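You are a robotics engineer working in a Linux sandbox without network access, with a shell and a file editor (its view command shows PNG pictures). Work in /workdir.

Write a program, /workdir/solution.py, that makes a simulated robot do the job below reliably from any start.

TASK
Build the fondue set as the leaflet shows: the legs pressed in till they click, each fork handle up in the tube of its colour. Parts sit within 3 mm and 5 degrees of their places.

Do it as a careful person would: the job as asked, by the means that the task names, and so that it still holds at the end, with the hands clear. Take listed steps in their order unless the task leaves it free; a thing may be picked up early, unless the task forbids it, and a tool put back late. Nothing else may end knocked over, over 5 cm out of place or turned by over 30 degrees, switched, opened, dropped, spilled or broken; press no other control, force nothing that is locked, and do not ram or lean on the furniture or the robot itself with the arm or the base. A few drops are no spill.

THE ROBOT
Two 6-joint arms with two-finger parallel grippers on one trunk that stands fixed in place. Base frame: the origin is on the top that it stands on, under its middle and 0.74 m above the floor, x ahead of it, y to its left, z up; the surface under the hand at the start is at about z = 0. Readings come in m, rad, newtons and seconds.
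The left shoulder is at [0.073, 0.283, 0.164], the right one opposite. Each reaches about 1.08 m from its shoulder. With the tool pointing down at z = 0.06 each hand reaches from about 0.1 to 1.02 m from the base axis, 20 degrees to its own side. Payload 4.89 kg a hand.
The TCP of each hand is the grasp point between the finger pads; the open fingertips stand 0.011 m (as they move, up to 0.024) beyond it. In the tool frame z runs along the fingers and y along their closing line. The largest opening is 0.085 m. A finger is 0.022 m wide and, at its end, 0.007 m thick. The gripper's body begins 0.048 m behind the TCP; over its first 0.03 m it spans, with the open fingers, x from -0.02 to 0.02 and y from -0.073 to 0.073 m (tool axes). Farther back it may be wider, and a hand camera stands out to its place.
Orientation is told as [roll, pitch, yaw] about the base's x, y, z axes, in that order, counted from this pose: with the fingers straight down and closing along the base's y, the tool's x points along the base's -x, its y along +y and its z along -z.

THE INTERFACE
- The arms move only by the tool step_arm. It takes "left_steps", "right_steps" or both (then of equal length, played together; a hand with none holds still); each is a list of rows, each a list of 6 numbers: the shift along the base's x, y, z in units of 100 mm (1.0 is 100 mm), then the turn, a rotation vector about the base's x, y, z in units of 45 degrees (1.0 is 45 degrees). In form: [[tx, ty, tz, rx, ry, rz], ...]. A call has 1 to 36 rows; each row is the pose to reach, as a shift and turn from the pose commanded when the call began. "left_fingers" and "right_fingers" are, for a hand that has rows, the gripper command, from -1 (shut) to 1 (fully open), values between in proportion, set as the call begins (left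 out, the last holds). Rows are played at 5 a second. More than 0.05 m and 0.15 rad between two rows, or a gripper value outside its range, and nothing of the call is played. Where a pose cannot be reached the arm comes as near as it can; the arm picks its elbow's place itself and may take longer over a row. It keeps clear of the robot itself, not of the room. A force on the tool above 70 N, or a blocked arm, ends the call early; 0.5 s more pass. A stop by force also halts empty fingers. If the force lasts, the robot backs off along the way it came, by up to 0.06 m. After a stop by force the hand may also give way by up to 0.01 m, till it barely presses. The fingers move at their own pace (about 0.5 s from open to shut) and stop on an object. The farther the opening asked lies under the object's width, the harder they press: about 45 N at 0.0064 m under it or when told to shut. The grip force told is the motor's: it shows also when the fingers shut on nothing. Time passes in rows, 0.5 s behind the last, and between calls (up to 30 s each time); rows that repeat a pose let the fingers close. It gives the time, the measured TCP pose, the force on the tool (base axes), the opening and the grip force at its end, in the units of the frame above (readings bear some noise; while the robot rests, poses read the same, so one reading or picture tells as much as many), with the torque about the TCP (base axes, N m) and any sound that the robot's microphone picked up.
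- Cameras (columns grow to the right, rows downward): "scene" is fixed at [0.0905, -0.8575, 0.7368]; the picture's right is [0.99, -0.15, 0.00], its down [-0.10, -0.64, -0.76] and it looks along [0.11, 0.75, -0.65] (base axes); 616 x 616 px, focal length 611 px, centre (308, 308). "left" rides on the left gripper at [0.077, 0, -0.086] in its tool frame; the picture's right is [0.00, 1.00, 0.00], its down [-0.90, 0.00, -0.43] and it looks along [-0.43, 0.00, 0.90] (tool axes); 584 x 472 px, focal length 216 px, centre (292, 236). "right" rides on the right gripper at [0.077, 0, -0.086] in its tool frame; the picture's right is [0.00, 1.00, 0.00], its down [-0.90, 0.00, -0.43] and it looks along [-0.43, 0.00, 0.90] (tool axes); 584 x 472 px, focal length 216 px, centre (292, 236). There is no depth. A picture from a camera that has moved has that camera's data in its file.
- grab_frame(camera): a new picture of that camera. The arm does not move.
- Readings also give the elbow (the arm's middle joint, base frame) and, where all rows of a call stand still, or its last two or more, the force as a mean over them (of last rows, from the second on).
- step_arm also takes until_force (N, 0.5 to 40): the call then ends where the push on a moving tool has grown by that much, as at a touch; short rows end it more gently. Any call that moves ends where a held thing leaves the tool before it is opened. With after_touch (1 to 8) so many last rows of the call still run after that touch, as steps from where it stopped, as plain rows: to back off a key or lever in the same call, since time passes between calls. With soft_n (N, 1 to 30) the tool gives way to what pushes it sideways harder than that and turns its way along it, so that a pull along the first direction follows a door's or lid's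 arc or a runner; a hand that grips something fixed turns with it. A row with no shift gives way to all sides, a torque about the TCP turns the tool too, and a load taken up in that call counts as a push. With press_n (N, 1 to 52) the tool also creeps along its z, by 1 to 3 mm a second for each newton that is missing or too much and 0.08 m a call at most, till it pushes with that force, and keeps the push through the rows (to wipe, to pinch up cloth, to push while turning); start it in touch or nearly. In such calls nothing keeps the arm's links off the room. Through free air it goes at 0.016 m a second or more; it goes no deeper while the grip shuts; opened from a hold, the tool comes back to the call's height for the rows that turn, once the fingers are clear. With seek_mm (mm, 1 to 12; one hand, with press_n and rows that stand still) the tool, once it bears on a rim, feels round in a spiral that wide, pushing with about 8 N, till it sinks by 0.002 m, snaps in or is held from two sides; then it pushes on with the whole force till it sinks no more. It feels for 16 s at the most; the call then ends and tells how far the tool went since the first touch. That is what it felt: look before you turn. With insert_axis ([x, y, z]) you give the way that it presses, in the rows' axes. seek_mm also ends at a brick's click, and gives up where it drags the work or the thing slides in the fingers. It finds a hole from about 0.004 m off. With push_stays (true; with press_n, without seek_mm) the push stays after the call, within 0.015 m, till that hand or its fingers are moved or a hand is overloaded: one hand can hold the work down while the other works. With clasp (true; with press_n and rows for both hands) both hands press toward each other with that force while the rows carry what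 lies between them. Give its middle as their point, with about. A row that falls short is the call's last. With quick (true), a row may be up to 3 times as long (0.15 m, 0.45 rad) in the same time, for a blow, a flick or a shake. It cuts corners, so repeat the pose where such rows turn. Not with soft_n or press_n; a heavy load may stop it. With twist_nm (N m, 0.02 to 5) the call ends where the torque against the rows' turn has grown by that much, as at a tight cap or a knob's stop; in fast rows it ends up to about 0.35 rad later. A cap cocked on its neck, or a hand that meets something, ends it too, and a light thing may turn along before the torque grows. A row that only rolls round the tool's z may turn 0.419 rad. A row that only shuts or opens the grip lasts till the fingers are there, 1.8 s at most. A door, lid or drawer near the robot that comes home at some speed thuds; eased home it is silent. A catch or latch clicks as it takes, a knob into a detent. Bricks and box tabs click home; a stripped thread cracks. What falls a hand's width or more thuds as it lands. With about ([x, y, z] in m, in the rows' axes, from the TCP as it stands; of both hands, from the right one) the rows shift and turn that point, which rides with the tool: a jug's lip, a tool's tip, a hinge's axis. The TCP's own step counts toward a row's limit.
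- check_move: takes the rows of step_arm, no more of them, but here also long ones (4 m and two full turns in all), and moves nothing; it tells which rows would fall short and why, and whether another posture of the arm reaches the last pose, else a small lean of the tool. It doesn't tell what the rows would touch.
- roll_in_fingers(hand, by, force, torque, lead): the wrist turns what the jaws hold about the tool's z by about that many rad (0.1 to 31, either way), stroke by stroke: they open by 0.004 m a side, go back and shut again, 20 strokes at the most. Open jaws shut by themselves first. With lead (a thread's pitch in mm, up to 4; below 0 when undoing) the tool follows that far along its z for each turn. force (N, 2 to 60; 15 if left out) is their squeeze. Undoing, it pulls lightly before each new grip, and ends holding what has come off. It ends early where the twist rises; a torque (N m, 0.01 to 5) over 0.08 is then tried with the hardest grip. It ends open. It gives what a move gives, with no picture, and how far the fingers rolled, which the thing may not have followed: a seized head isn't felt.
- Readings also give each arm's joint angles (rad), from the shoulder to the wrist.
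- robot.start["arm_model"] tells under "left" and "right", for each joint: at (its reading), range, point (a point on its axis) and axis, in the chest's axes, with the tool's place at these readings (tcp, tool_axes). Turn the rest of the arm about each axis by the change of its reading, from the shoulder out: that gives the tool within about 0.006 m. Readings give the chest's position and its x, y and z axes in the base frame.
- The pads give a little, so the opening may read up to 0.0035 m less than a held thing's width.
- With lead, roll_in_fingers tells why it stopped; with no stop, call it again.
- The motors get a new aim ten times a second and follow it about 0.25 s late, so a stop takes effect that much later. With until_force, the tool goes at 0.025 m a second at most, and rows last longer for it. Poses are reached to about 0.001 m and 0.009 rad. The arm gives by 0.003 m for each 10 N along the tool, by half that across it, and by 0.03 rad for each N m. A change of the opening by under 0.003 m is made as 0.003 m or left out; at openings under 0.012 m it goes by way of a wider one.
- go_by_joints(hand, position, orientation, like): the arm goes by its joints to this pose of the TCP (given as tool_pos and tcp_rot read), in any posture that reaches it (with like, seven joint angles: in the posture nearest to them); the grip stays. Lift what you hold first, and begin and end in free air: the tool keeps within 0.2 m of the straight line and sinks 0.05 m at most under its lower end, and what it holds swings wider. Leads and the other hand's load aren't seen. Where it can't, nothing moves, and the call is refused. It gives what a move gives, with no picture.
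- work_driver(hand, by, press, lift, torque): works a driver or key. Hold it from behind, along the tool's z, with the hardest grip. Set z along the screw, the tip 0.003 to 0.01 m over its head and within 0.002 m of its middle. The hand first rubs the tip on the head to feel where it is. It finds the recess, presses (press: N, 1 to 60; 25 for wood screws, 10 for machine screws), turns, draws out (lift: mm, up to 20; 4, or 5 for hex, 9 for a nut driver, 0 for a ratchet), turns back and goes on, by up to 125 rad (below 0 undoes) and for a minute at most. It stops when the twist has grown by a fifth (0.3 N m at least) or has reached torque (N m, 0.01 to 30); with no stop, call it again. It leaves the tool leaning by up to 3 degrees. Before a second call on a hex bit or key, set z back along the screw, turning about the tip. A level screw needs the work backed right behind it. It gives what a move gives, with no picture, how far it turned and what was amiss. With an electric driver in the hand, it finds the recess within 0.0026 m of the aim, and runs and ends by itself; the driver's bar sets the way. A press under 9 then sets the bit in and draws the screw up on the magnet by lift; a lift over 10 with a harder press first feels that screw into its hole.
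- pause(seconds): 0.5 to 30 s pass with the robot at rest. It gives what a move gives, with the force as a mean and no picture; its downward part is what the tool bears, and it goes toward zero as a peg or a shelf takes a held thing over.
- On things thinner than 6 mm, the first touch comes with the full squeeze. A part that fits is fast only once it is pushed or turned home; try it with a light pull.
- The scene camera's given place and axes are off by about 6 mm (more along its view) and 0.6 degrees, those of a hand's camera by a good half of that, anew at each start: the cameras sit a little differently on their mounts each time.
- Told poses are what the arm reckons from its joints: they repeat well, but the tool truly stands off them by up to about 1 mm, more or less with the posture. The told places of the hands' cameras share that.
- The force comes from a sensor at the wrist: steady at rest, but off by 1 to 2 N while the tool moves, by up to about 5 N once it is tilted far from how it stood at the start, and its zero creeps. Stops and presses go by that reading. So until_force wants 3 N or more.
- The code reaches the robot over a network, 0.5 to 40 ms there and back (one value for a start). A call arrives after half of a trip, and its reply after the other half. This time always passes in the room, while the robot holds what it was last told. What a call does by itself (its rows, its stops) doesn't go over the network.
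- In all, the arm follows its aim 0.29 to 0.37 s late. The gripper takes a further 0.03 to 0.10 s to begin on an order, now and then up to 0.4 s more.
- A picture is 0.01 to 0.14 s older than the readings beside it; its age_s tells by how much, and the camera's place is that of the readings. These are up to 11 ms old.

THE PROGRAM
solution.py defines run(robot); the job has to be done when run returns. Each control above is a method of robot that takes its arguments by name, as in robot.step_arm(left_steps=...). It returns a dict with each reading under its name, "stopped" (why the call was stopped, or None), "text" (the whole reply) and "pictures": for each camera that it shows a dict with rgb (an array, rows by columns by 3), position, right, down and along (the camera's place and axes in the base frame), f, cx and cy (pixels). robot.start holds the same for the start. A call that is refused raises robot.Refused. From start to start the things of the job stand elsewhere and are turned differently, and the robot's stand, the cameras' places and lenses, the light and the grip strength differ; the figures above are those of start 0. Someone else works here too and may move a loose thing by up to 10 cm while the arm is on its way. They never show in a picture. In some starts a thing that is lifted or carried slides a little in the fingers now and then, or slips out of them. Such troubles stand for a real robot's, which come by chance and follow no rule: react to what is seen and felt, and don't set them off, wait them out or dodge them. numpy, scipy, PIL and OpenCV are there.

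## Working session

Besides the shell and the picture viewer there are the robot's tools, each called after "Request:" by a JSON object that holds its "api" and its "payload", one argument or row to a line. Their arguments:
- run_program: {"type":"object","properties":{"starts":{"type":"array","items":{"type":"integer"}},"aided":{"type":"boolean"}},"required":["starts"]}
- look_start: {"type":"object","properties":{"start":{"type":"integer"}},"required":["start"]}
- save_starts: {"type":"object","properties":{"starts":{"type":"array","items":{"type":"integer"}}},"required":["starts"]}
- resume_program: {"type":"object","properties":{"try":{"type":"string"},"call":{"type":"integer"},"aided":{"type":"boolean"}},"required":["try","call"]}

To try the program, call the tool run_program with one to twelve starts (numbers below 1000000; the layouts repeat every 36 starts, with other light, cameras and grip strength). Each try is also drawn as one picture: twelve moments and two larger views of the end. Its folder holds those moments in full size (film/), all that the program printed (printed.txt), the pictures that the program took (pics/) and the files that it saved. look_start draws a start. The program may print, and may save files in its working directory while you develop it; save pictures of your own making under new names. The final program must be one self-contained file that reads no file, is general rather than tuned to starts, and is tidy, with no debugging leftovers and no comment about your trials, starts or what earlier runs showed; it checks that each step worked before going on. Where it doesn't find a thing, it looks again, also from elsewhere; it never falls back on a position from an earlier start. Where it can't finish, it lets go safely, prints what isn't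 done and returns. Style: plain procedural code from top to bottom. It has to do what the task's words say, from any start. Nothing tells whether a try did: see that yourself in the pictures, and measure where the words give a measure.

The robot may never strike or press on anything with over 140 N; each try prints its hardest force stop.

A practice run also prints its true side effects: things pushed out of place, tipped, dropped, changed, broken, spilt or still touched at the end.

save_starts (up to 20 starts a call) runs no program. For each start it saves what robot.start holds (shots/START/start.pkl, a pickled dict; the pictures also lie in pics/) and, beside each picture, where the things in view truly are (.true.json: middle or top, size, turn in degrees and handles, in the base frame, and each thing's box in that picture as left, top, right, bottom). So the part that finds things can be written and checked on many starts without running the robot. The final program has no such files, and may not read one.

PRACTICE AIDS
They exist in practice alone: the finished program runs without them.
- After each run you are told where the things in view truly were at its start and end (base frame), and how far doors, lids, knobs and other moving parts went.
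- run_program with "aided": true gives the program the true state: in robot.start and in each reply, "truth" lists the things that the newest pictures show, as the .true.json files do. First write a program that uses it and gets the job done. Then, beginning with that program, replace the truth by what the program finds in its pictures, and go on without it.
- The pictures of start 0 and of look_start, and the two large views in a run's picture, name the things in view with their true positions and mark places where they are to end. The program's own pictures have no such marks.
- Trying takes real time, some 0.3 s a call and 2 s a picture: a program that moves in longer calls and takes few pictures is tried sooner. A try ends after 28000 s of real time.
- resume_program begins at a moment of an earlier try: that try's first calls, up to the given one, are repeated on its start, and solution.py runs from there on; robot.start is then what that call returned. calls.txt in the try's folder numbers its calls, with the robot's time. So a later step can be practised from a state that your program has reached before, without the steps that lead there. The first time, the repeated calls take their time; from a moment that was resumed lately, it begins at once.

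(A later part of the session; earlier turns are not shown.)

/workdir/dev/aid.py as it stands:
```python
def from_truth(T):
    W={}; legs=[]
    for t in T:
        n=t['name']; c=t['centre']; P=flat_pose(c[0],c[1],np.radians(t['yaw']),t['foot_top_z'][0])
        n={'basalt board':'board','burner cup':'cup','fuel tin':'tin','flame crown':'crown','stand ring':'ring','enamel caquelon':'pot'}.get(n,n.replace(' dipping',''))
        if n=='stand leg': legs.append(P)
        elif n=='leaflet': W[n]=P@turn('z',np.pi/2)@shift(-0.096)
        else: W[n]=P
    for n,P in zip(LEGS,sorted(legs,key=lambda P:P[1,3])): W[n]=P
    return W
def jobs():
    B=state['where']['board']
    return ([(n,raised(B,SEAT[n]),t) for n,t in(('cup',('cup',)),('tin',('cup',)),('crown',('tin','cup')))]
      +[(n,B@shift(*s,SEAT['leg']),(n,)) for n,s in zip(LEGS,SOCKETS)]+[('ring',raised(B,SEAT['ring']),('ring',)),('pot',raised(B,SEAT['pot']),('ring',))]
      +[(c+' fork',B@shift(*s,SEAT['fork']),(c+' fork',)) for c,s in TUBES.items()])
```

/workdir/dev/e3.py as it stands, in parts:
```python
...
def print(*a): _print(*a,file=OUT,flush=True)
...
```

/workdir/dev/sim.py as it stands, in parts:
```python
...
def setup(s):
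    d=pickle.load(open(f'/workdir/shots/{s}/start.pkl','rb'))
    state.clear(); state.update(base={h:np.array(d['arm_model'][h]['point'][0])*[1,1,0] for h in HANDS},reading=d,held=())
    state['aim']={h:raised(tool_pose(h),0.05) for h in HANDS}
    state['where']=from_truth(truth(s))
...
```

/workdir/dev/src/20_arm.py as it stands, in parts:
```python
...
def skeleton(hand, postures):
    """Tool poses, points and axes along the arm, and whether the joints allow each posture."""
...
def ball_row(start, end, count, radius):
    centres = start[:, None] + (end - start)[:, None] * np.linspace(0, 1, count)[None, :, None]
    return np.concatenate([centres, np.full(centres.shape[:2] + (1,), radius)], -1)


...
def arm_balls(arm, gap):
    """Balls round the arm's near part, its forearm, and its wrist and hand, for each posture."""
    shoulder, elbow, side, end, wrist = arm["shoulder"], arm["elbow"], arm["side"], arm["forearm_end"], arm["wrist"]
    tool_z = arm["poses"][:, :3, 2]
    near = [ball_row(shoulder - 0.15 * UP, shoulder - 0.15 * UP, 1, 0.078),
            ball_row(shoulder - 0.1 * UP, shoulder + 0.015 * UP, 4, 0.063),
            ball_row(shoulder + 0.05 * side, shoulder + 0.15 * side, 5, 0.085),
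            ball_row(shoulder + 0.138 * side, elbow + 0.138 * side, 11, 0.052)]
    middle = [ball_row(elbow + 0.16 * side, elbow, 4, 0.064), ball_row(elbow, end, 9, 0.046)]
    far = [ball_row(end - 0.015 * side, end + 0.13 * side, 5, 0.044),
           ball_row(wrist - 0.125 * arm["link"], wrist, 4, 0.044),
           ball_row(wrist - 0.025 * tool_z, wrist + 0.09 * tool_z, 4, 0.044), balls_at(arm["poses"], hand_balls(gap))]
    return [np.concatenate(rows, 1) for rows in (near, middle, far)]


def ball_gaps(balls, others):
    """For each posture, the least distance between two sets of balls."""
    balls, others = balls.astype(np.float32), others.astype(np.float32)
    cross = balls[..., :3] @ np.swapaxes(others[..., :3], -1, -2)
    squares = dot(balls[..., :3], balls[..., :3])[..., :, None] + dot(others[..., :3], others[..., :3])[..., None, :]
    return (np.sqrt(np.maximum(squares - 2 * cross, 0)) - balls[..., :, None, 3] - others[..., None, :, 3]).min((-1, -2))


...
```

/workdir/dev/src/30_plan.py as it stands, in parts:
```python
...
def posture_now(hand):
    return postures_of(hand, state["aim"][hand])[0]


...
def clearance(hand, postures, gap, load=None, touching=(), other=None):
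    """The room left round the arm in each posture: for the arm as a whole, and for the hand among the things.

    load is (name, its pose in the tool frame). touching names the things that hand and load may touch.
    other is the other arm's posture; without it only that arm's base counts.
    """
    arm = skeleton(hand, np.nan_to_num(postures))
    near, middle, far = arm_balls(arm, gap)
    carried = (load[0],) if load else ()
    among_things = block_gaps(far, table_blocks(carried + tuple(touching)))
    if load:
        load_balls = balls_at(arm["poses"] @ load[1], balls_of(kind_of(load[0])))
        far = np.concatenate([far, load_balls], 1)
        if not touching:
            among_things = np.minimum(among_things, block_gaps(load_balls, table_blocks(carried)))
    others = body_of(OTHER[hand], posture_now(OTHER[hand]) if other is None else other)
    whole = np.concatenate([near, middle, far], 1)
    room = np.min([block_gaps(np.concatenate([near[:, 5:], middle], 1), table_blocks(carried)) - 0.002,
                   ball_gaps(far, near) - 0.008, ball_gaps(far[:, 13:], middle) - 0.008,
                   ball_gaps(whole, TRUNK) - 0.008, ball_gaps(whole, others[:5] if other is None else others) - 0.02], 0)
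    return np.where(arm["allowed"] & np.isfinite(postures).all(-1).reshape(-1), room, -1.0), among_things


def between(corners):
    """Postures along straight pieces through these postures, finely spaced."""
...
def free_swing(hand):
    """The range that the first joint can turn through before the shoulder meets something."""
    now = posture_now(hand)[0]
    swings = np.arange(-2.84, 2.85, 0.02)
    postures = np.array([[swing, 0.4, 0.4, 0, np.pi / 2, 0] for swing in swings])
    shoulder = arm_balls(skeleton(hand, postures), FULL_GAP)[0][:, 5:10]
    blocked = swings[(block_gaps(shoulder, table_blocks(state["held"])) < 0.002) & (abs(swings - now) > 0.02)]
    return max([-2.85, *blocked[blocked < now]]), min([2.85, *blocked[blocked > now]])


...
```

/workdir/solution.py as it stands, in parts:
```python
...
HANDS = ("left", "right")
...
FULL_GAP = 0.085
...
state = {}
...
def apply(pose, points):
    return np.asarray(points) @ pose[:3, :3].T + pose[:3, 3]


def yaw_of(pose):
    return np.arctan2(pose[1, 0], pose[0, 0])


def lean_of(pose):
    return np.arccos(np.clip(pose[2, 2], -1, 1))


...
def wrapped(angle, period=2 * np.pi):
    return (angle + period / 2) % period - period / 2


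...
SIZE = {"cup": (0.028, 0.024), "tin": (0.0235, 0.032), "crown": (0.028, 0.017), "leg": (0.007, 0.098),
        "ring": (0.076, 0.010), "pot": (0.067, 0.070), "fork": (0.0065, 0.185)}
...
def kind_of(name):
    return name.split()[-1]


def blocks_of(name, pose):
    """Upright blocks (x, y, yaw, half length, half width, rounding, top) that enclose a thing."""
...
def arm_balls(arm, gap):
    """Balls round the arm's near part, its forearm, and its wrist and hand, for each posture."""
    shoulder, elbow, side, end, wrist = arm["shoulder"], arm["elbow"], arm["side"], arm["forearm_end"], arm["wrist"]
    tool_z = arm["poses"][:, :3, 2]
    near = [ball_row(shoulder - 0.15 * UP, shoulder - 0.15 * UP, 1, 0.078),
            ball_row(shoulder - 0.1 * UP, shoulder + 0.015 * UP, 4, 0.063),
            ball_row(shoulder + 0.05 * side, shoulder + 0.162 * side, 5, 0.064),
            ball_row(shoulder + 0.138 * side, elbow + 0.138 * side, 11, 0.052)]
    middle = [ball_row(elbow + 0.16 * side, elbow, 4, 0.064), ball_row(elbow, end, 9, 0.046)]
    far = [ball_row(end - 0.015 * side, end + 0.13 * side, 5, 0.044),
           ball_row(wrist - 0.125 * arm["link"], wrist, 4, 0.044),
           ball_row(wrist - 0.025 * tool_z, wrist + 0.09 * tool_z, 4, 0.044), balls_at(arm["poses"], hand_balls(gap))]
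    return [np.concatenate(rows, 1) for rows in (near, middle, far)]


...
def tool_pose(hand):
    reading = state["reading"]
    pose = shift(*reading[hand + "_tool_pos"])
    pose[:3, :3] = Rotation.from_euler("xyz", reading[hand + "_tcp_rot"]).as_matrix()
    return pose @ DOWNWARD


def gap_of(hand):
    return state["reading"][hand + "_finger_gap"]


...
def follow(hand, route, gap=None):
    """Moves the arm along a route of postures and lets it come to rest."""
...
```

View /tmp/lay.png

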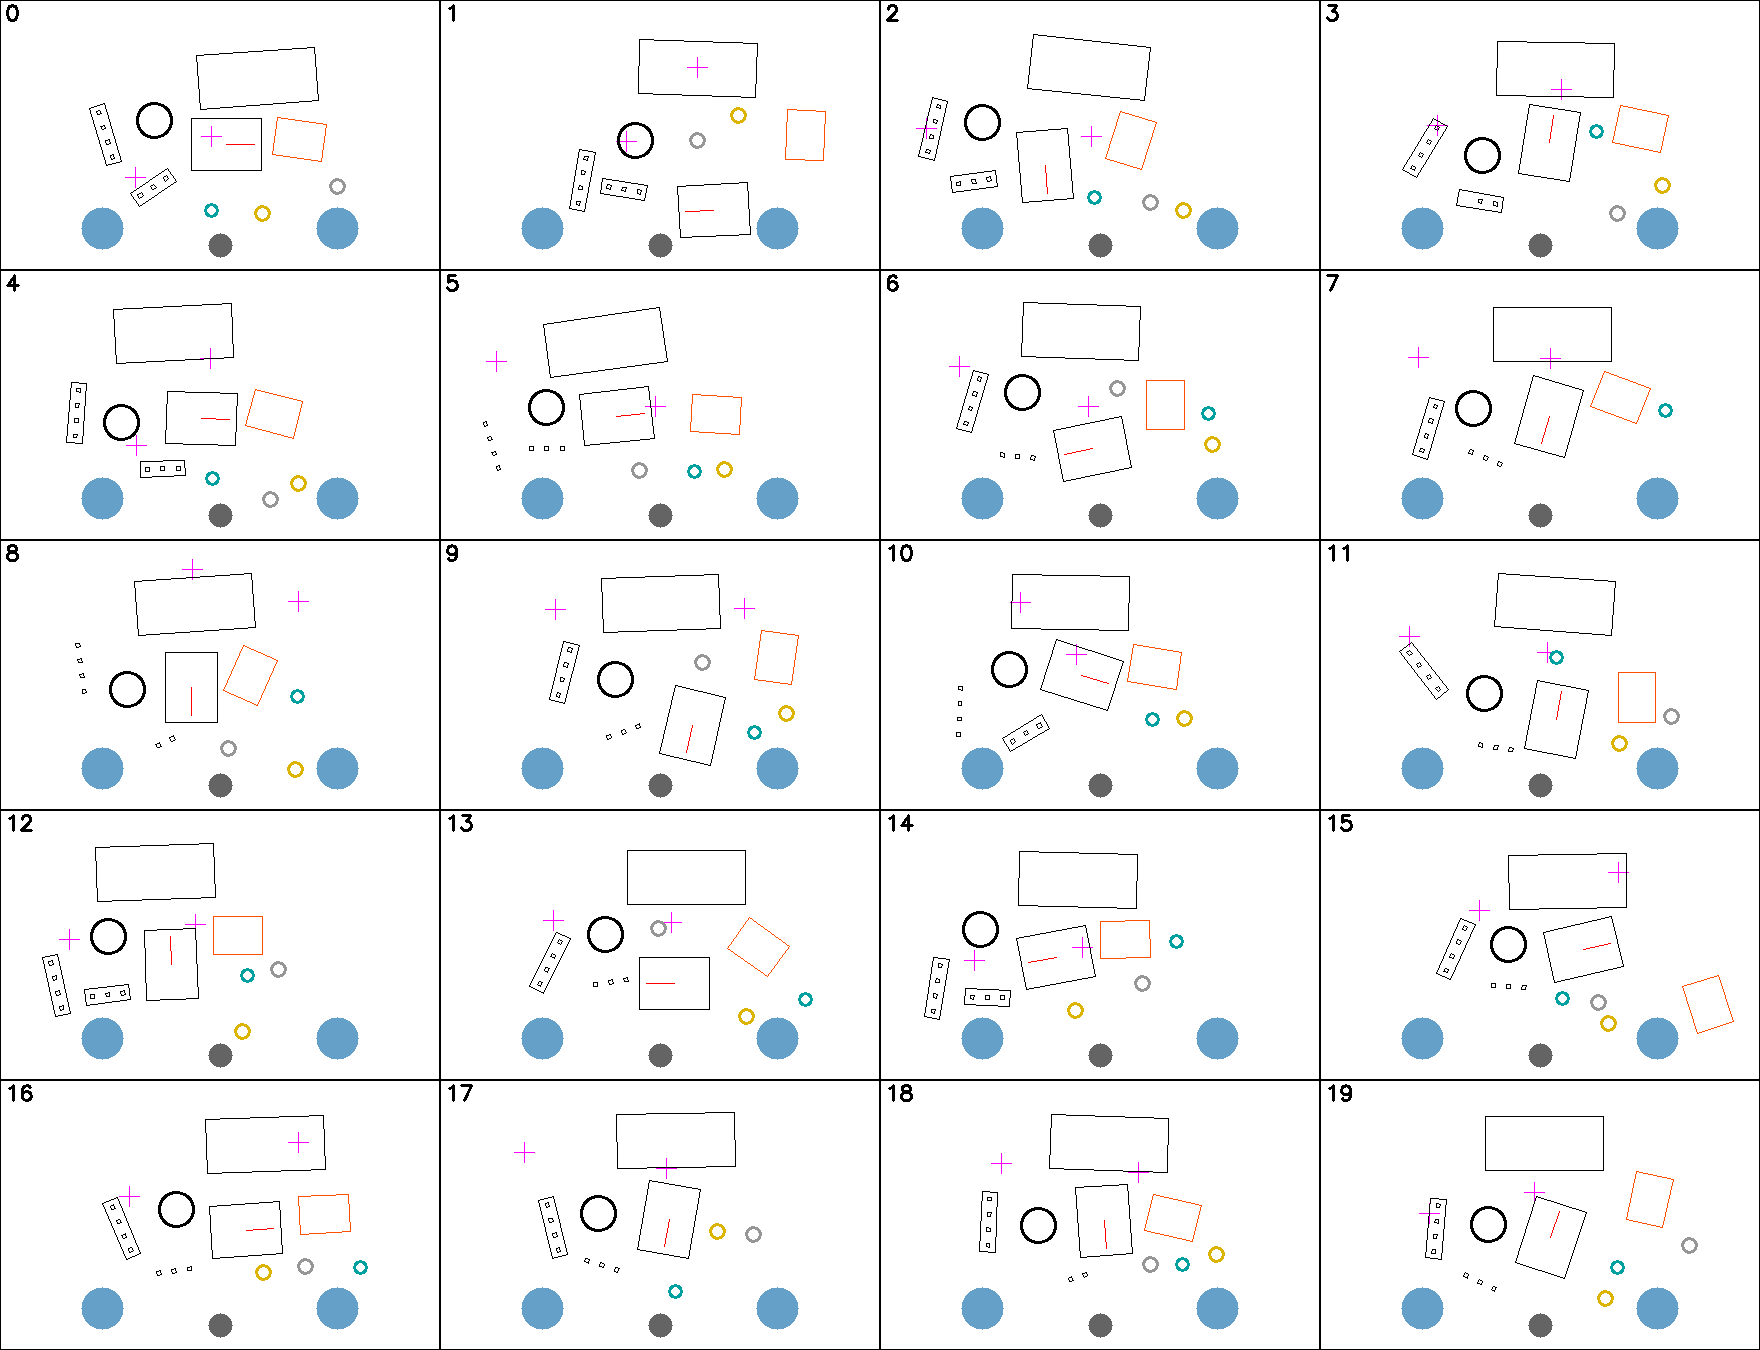

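```bash
cd /workdir && python3 - <<'E'
p='dev/src/20_arm.py'; s=open(p).read()
s=s.replace("ball_row(shoulder + 0.05 * side, shoulder + 0.15 * side, 5, 0.085)","ball_row(shoulder + 0.05 * side, shoulder + 0.162 * side, 5, 0.064)")
s=s.replace('''def ball_gaps(''','''def shoulder_balls(arm):
    """The shoulder's housing sweeps low over the table, so it is given a wide berth there."""
    return ball_row(arm["shoulder"] + 0.05 * arm["side"], arm["shoulder"] + 0.15 * arm["side"], 5, 0.085)


def ball_gaps(''')
open(p,'w').write(s)
p='dev/src/30_plan.py'; s=open(p).read()
s=s.replace("np.concatenate([near[:, 5:], middle], 1)","np.concatenate([shoulder_balls(arm), near[:, 10:], middle], 1)")
s=s.replace("shoulder = arm_balls(skeleton(hand, postures), FULL_GAP)[0][:, 5:10]","shoulder = shoulder_balls(skeleton(hand, postures))")
open(p,'w').write(s)
E
cat > dev/debug.py <<'E'

# ======== development wrapper (not part of the final program)
import pickle, time as _time, sys as _sys, traceback as _tb
_LOG=[]; _OUT=open('notes.txt','w')
def dbg(*a): print(*a,file=_OUT,flush=True)
def _caller(skip=('look','play','straight','follow','set_fingers','take_trip','travel','<genexpr>','<listcomp>','w','step_arm','grab_frame','_caller')):
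    f=_sys._getframe(1)
    while f and f.f_code.co_name in skip: f=f.f_back
    return f"{f.f_code.co_name}:{f.f_lineno}"
def _fmt(x):
    if isinstance(x,np.ndarray) and x.shape==(4,4):
        return '<%.1f %.1f %.1f y%.1f l%.1f>'%(*x[:3,3]*1000,np.degrees(yaw_of(x)),np.degrees(lean_of(x)))
    if isinstance(x,np.ndarray): return str(np.round(x,3).tolist()) if x.size<8 else 'arr'
    if isinstance(x,dict): return 'v%s'%x['id'] if 'id' in x else '{'+', '.join(f'{k}:{_fmt(v)}' for k,v in x.items())+'}'
    if isinstance(x,(list,tuple)): return '['+' '.join(_fmt(v) for v in x[:12])+']'
    if isinstance(x,(float,np.floating)): return '%.4g'%x
    return str(x)
class _Proxy:
    def __init__(s,r): s.r=r; s.start=r.start; s.Refused=r.Refused; s.n=0
    def __getattr__(s,k): return getattr(s.r,k)
    def step_arm(s,**k):
        r=s.r.step_arm(**k); s.n+=1; h='left' if 'left_steps' in k else 'right'
        extra=[l[:60] if 'as much as was asked' in l else l for l in r['text'].split('\n') if not l.startswith(('time','left_','right_','chest','left joints','right joints'))]
        o={a:b for a,b in k.items() if 'steps' not in a and a!='insert_axis'}
        dbg(f"   #{s.n} {_caller()} {h[0]} t={r['time']} p={r[h+'_tool_pos']} F={r[h+'_contact_force']} g={r[h+'_finger_gap']}",_fmt(o) if o else '',extra or '')
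        return r
    def grab_frame(s,camera):
        r=s.r.grab_frame(camera=camera); s.n+=1; p=dict(r['pictures'][camera]); f=f"v{len(_LOG):03d}.png"
        cv2.imwrite(f,p.pop('rgb')[:,:,::-1])
        _LOG.append(dict(file=f,tag=_caller()+' '+str(state.get('doing','')),hand=camera,pic=p,tool=tool_pose(camera),gap=gap_of(camera),truth=r.get('truth',[]),call=s.n,
                         q={h:posture_now(h) for h in HANDS},base=state['base'],mount=dict(state['mount']),where=dict(state['where']),held=state.get('held')))
        pickle.dump(_LOG,open('log.pkl','wb'))
        return r
_look=look
def look(hand):
    v=_look(hand); v['id']=len(_LOG)-1; return v
def _truth_near(P,name):
    k=kind_of(name); word={'pot':'caquelon'}.get(k,k)
    C=[t for t in (_LOG[-1]['truth'] if _LOG else []) if t['name'].endswith(word)]
    if not C: return ''
    c=apply(P,[0,0,SIZE[k][1]/2 if k in SIZE else .0357]); t=min(C,key=lambda t:np.linalg.norm(t['centre']-c))
    e=(c-t['centre'])*1000; per={'ring':120,'pot':180,'board':360}.get(k)
    return 'ERR %.1f %.1f %.1f'%tuple(e)+(' yaw %.1f'%wrapped(np.degrees(yaw_of(P))-t['yaw'],per) if per else '')+f" tilt {t['tilt']}"
def _trace(name):
    f=globals().get(name)
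    if f is None: return
    def w(*a,**k):
        if name in _OPEN: dbg('>>>',name,_fmt(a))
        if name in ('install','fetch'): state['doing']=a[0]
        t0=_time.process_time(); r=f(*a,**k); dt=_time.process_time()-t0
        P=[x for x in (r if isinstance(r,tuple) else (r,)) if isinstance(x,np.ndarray) and x.shape==(4,4)]
        N=[x for x in a if isinstance(x,str) and x not in HANDS]
        dbg('<<<' if name in _OPEN else ' ',name,'' if name in _OPEN else _fmt(a),'->',_fmt(r),_truth_near(P[0],N[0]) if P and N and name in _ERR else '','(%.1fs)'%dt if dt>1 else '')
        return r
    globals()[name]=w
_OPEN=('install','fetch','put','survey','calibrate','press_home','check_place')
_ERR=('locate','held_pose','refine')
for _n in _OPEN+_ERR+('find_things','choose_grasp','best_rating'): _trace(_n)
_run=run
def run(robot):
    try: _run(_Proxy(robot))
    except Exception: dbg(_tb.format_exc()); raise
    finally: dbg('cpu',_time.process_time(),_fmt(state.get('where')))
E
cat > dev/build.sh <<'E'
#!/bin/sh
cd /workdir
if [ -z "$1" ]; then cat dev/src/*.py > solution.py
elif [ "$1" = debug ]; then cat dev/src/*.py dev/debug.py > solution.py
else cat dev/src/*.py "$1" dev/debug.py > solution.py; fi
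python3 -m py_compile solution.py && wc -l solution.py
E
chmod +x dev/build.sh
cat > dev/e5.py <<'E'

def run(robot):
    d=robot.start
    state.update(robot=robot,base={h:np.array(d['arm_model'][h]['point'][0])*[1,1,0] for h in HANDS},reading=d,held=(),where={},mount={h:np.eye(4) for h in HANDS})
    state['aim']={h:tool_pose(h) for h in HANDS}
    pickle.dump(d,open('start.pkl','wb'))
    for h in HANDS:
        q=posture_now(h); a=q.copy(); a[2]=max(q[2],.36); b=np.array([q[0],.30,.36,0,np.pi/2,-2.0])
        follow(h,between([q,a,b]))
    for h in HANDS:
        for six in (-2.0,0,2.0):
            q=posture_now(h); b=q.copy(); b[5]=six
            if six!=-2: follow(h,between([q,b]))
            look(h)
E
dev/build.sh dev/e5.py; export OPENBLAS_NUM_THREADS=1; python3 dev/sim.py 1 2 12; cat > /tmp/t.py <<'E'
import sys; sys.argv=['x']; __name__='x'
exec(open('/workdir/dev/sim.py').read())
np.set_printoptions(precision=3,suppress=True)
for s in range(20):
    setup(s); W=state['where']; L=W['leaflet']
    e=apply(L,[[0,-.21,0],[0,.21,0]])
    far=max((b[0]+abs(np.cos(b[2]))*b[3]+abs(np.sin(b[2]))*b[4]+b[5],n,b[1]) for n,P in W.items() if n!='leaflet' for b in blocks_of(n,P))
    print(s,e[:,:2].ravel(),'far %.3f %s %.2f'%far,[ (posture_now(h)[:3]-[0,0,.05]) for h in HANDS])
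E
python3 /tmp/t.py
```

```text
882 solution.py
1 cup:lp cro:lp fir:l sec:lp thi:l rin:l pot:l-24 RED!!! gre:l-12p blu:l yel:l 2.6
2 cup:lp tin:rp cro:l-12p fir:rp sec:r-12 thi:l12p rin:l pot:l red:l gre:l blu:l YELLOW!!! 3.8
12 cup:r tin:r cro:rp fir:rp sec:r-12 thi:l24p rin:l pot:l red:l gre:l BLUE!!! YELLOW!!! 1.9
0 [ 0.515 -0.35   0.486  0.069] far 0.519 ring 0.23 [array([-0.094,  0.171,  0.406]), array([0.699, 0.54 , 0.335])]
1 [ 0.526 -0.342  0.54   0.078] far 0.491 crown -0.28 [array([0.457, 0.412, 0.391]), array([0.25 , 0.627, 0.272])]
2 [ 0.516 -0.159  0.559  0.259] far 0.525 fork rack 0.59 [array([-0.849,  0.386,  0.31 ]), array([0.698, 0.54 , 0.326])]
3 [ 0.527 -0.264  0.535  0.156] far 0.503 board -0.03 [array([-0.222,  0.345,  0.305]), array([0.38 , 0.587, 0.352])]
4 [ 0.563 -0.05   0.541  0.37 ] far 0.473 fork rack 0.51 [array([-0.073,  0.176,  0.361]), array([0.54 , 0.663, 0.311])]
5 [ 0.549 -0.026  0.491  0.39 ] far 0.460 ring 0.41 [array([-0.587,  0.499,  0.372]), array([0.681, 0.53 , 0.348])]
6 [ 0.553 -0.139  0.567  0.281] far 0.517 fork rack 0.46 [array([-0.456,  0.458,  0.373]), array([0.717, 0.55 , 0.371])]
7 [ 0.55  -0.254  0.55   0.166] far 0.496 board -0.03 [array([-0.296,  0.485,  0.382]), array([0.439, 0.615, 0.318])]
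8 [ 0.563 -0.127  0.534  0.292] far 0.505 red fork 0.51 [array([0.251, 0.767, 0.273]), array([0.007, 0.595, 0.272])]
9 [ 0.558 -0.216  0.544  0.204] far 0.545 pot -0.42 [array([-0.154,  0.551,  0.33 ]), array([-0.026,  0.568,  0.342])]
10 [ 0.552 -0.102  0.56   0.318] far 0.518 board 0.07 [array([0.006, 0.594, 0.308]), array([0.681, 0.633, 0.308])]
11 [ 0.536 -0.257  0.565  0.162] far 0.510 fork rack 0.41 [array([-0.387,  0.453,  0.349]), array([0.522, 0.556, 0.392])]
12 [0.563 0.017 0.549 0.437] far 0.501 ring 0.40 [array([-0.687,  0.347,  0.37 ]), array([0.69 , 0.637, 0.348])]
13 [ 0.537 -0.305  0.537  0.115] far 0.505 ring 0.20 [array([-0.23 ,  0.398,  0.379]), array([0.499, 0.543, 0.403])]
14 [ 0.525 -0.13   0.533  0.29 ] far 0.524 ring 0.43 [array([-0.596,  0.245,  0.322]), array([0.745, 0.564, 0.397])]
15 [ 0.527 -0.311  0.519  0.109] far 0.495 board -0.15 [array([0.148, 0.483, 0.408]), array([0.007, 0.594, 0.272])]
16 [ 0.557 -0.376  0.543  0.044] far 0.490 ring 0.16 [array([-0.091,  0.389,  0.397]), array([0.007, 0.594, 0.272])]
17 [ 0.566 -0.269  0.558  0.151] far 0.517 board -0.03 [array([-0.355,  0.545,  0.311]), array([0.461, 0.625, 0.356])]
18 [ 0.545 -0.24   0.559  0.18 ] far 0.503 board -0.01 [array([-0.129,  0.504,  0.304]), array([0.289, 0.546, 0.354])]
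19 [ 0.551 -0.227  0.551  0.193] far 0.539 pot -0.39 [array([-0.333,  0.311,  0.382]), array([0.593, 0.589, 0.391])]
```

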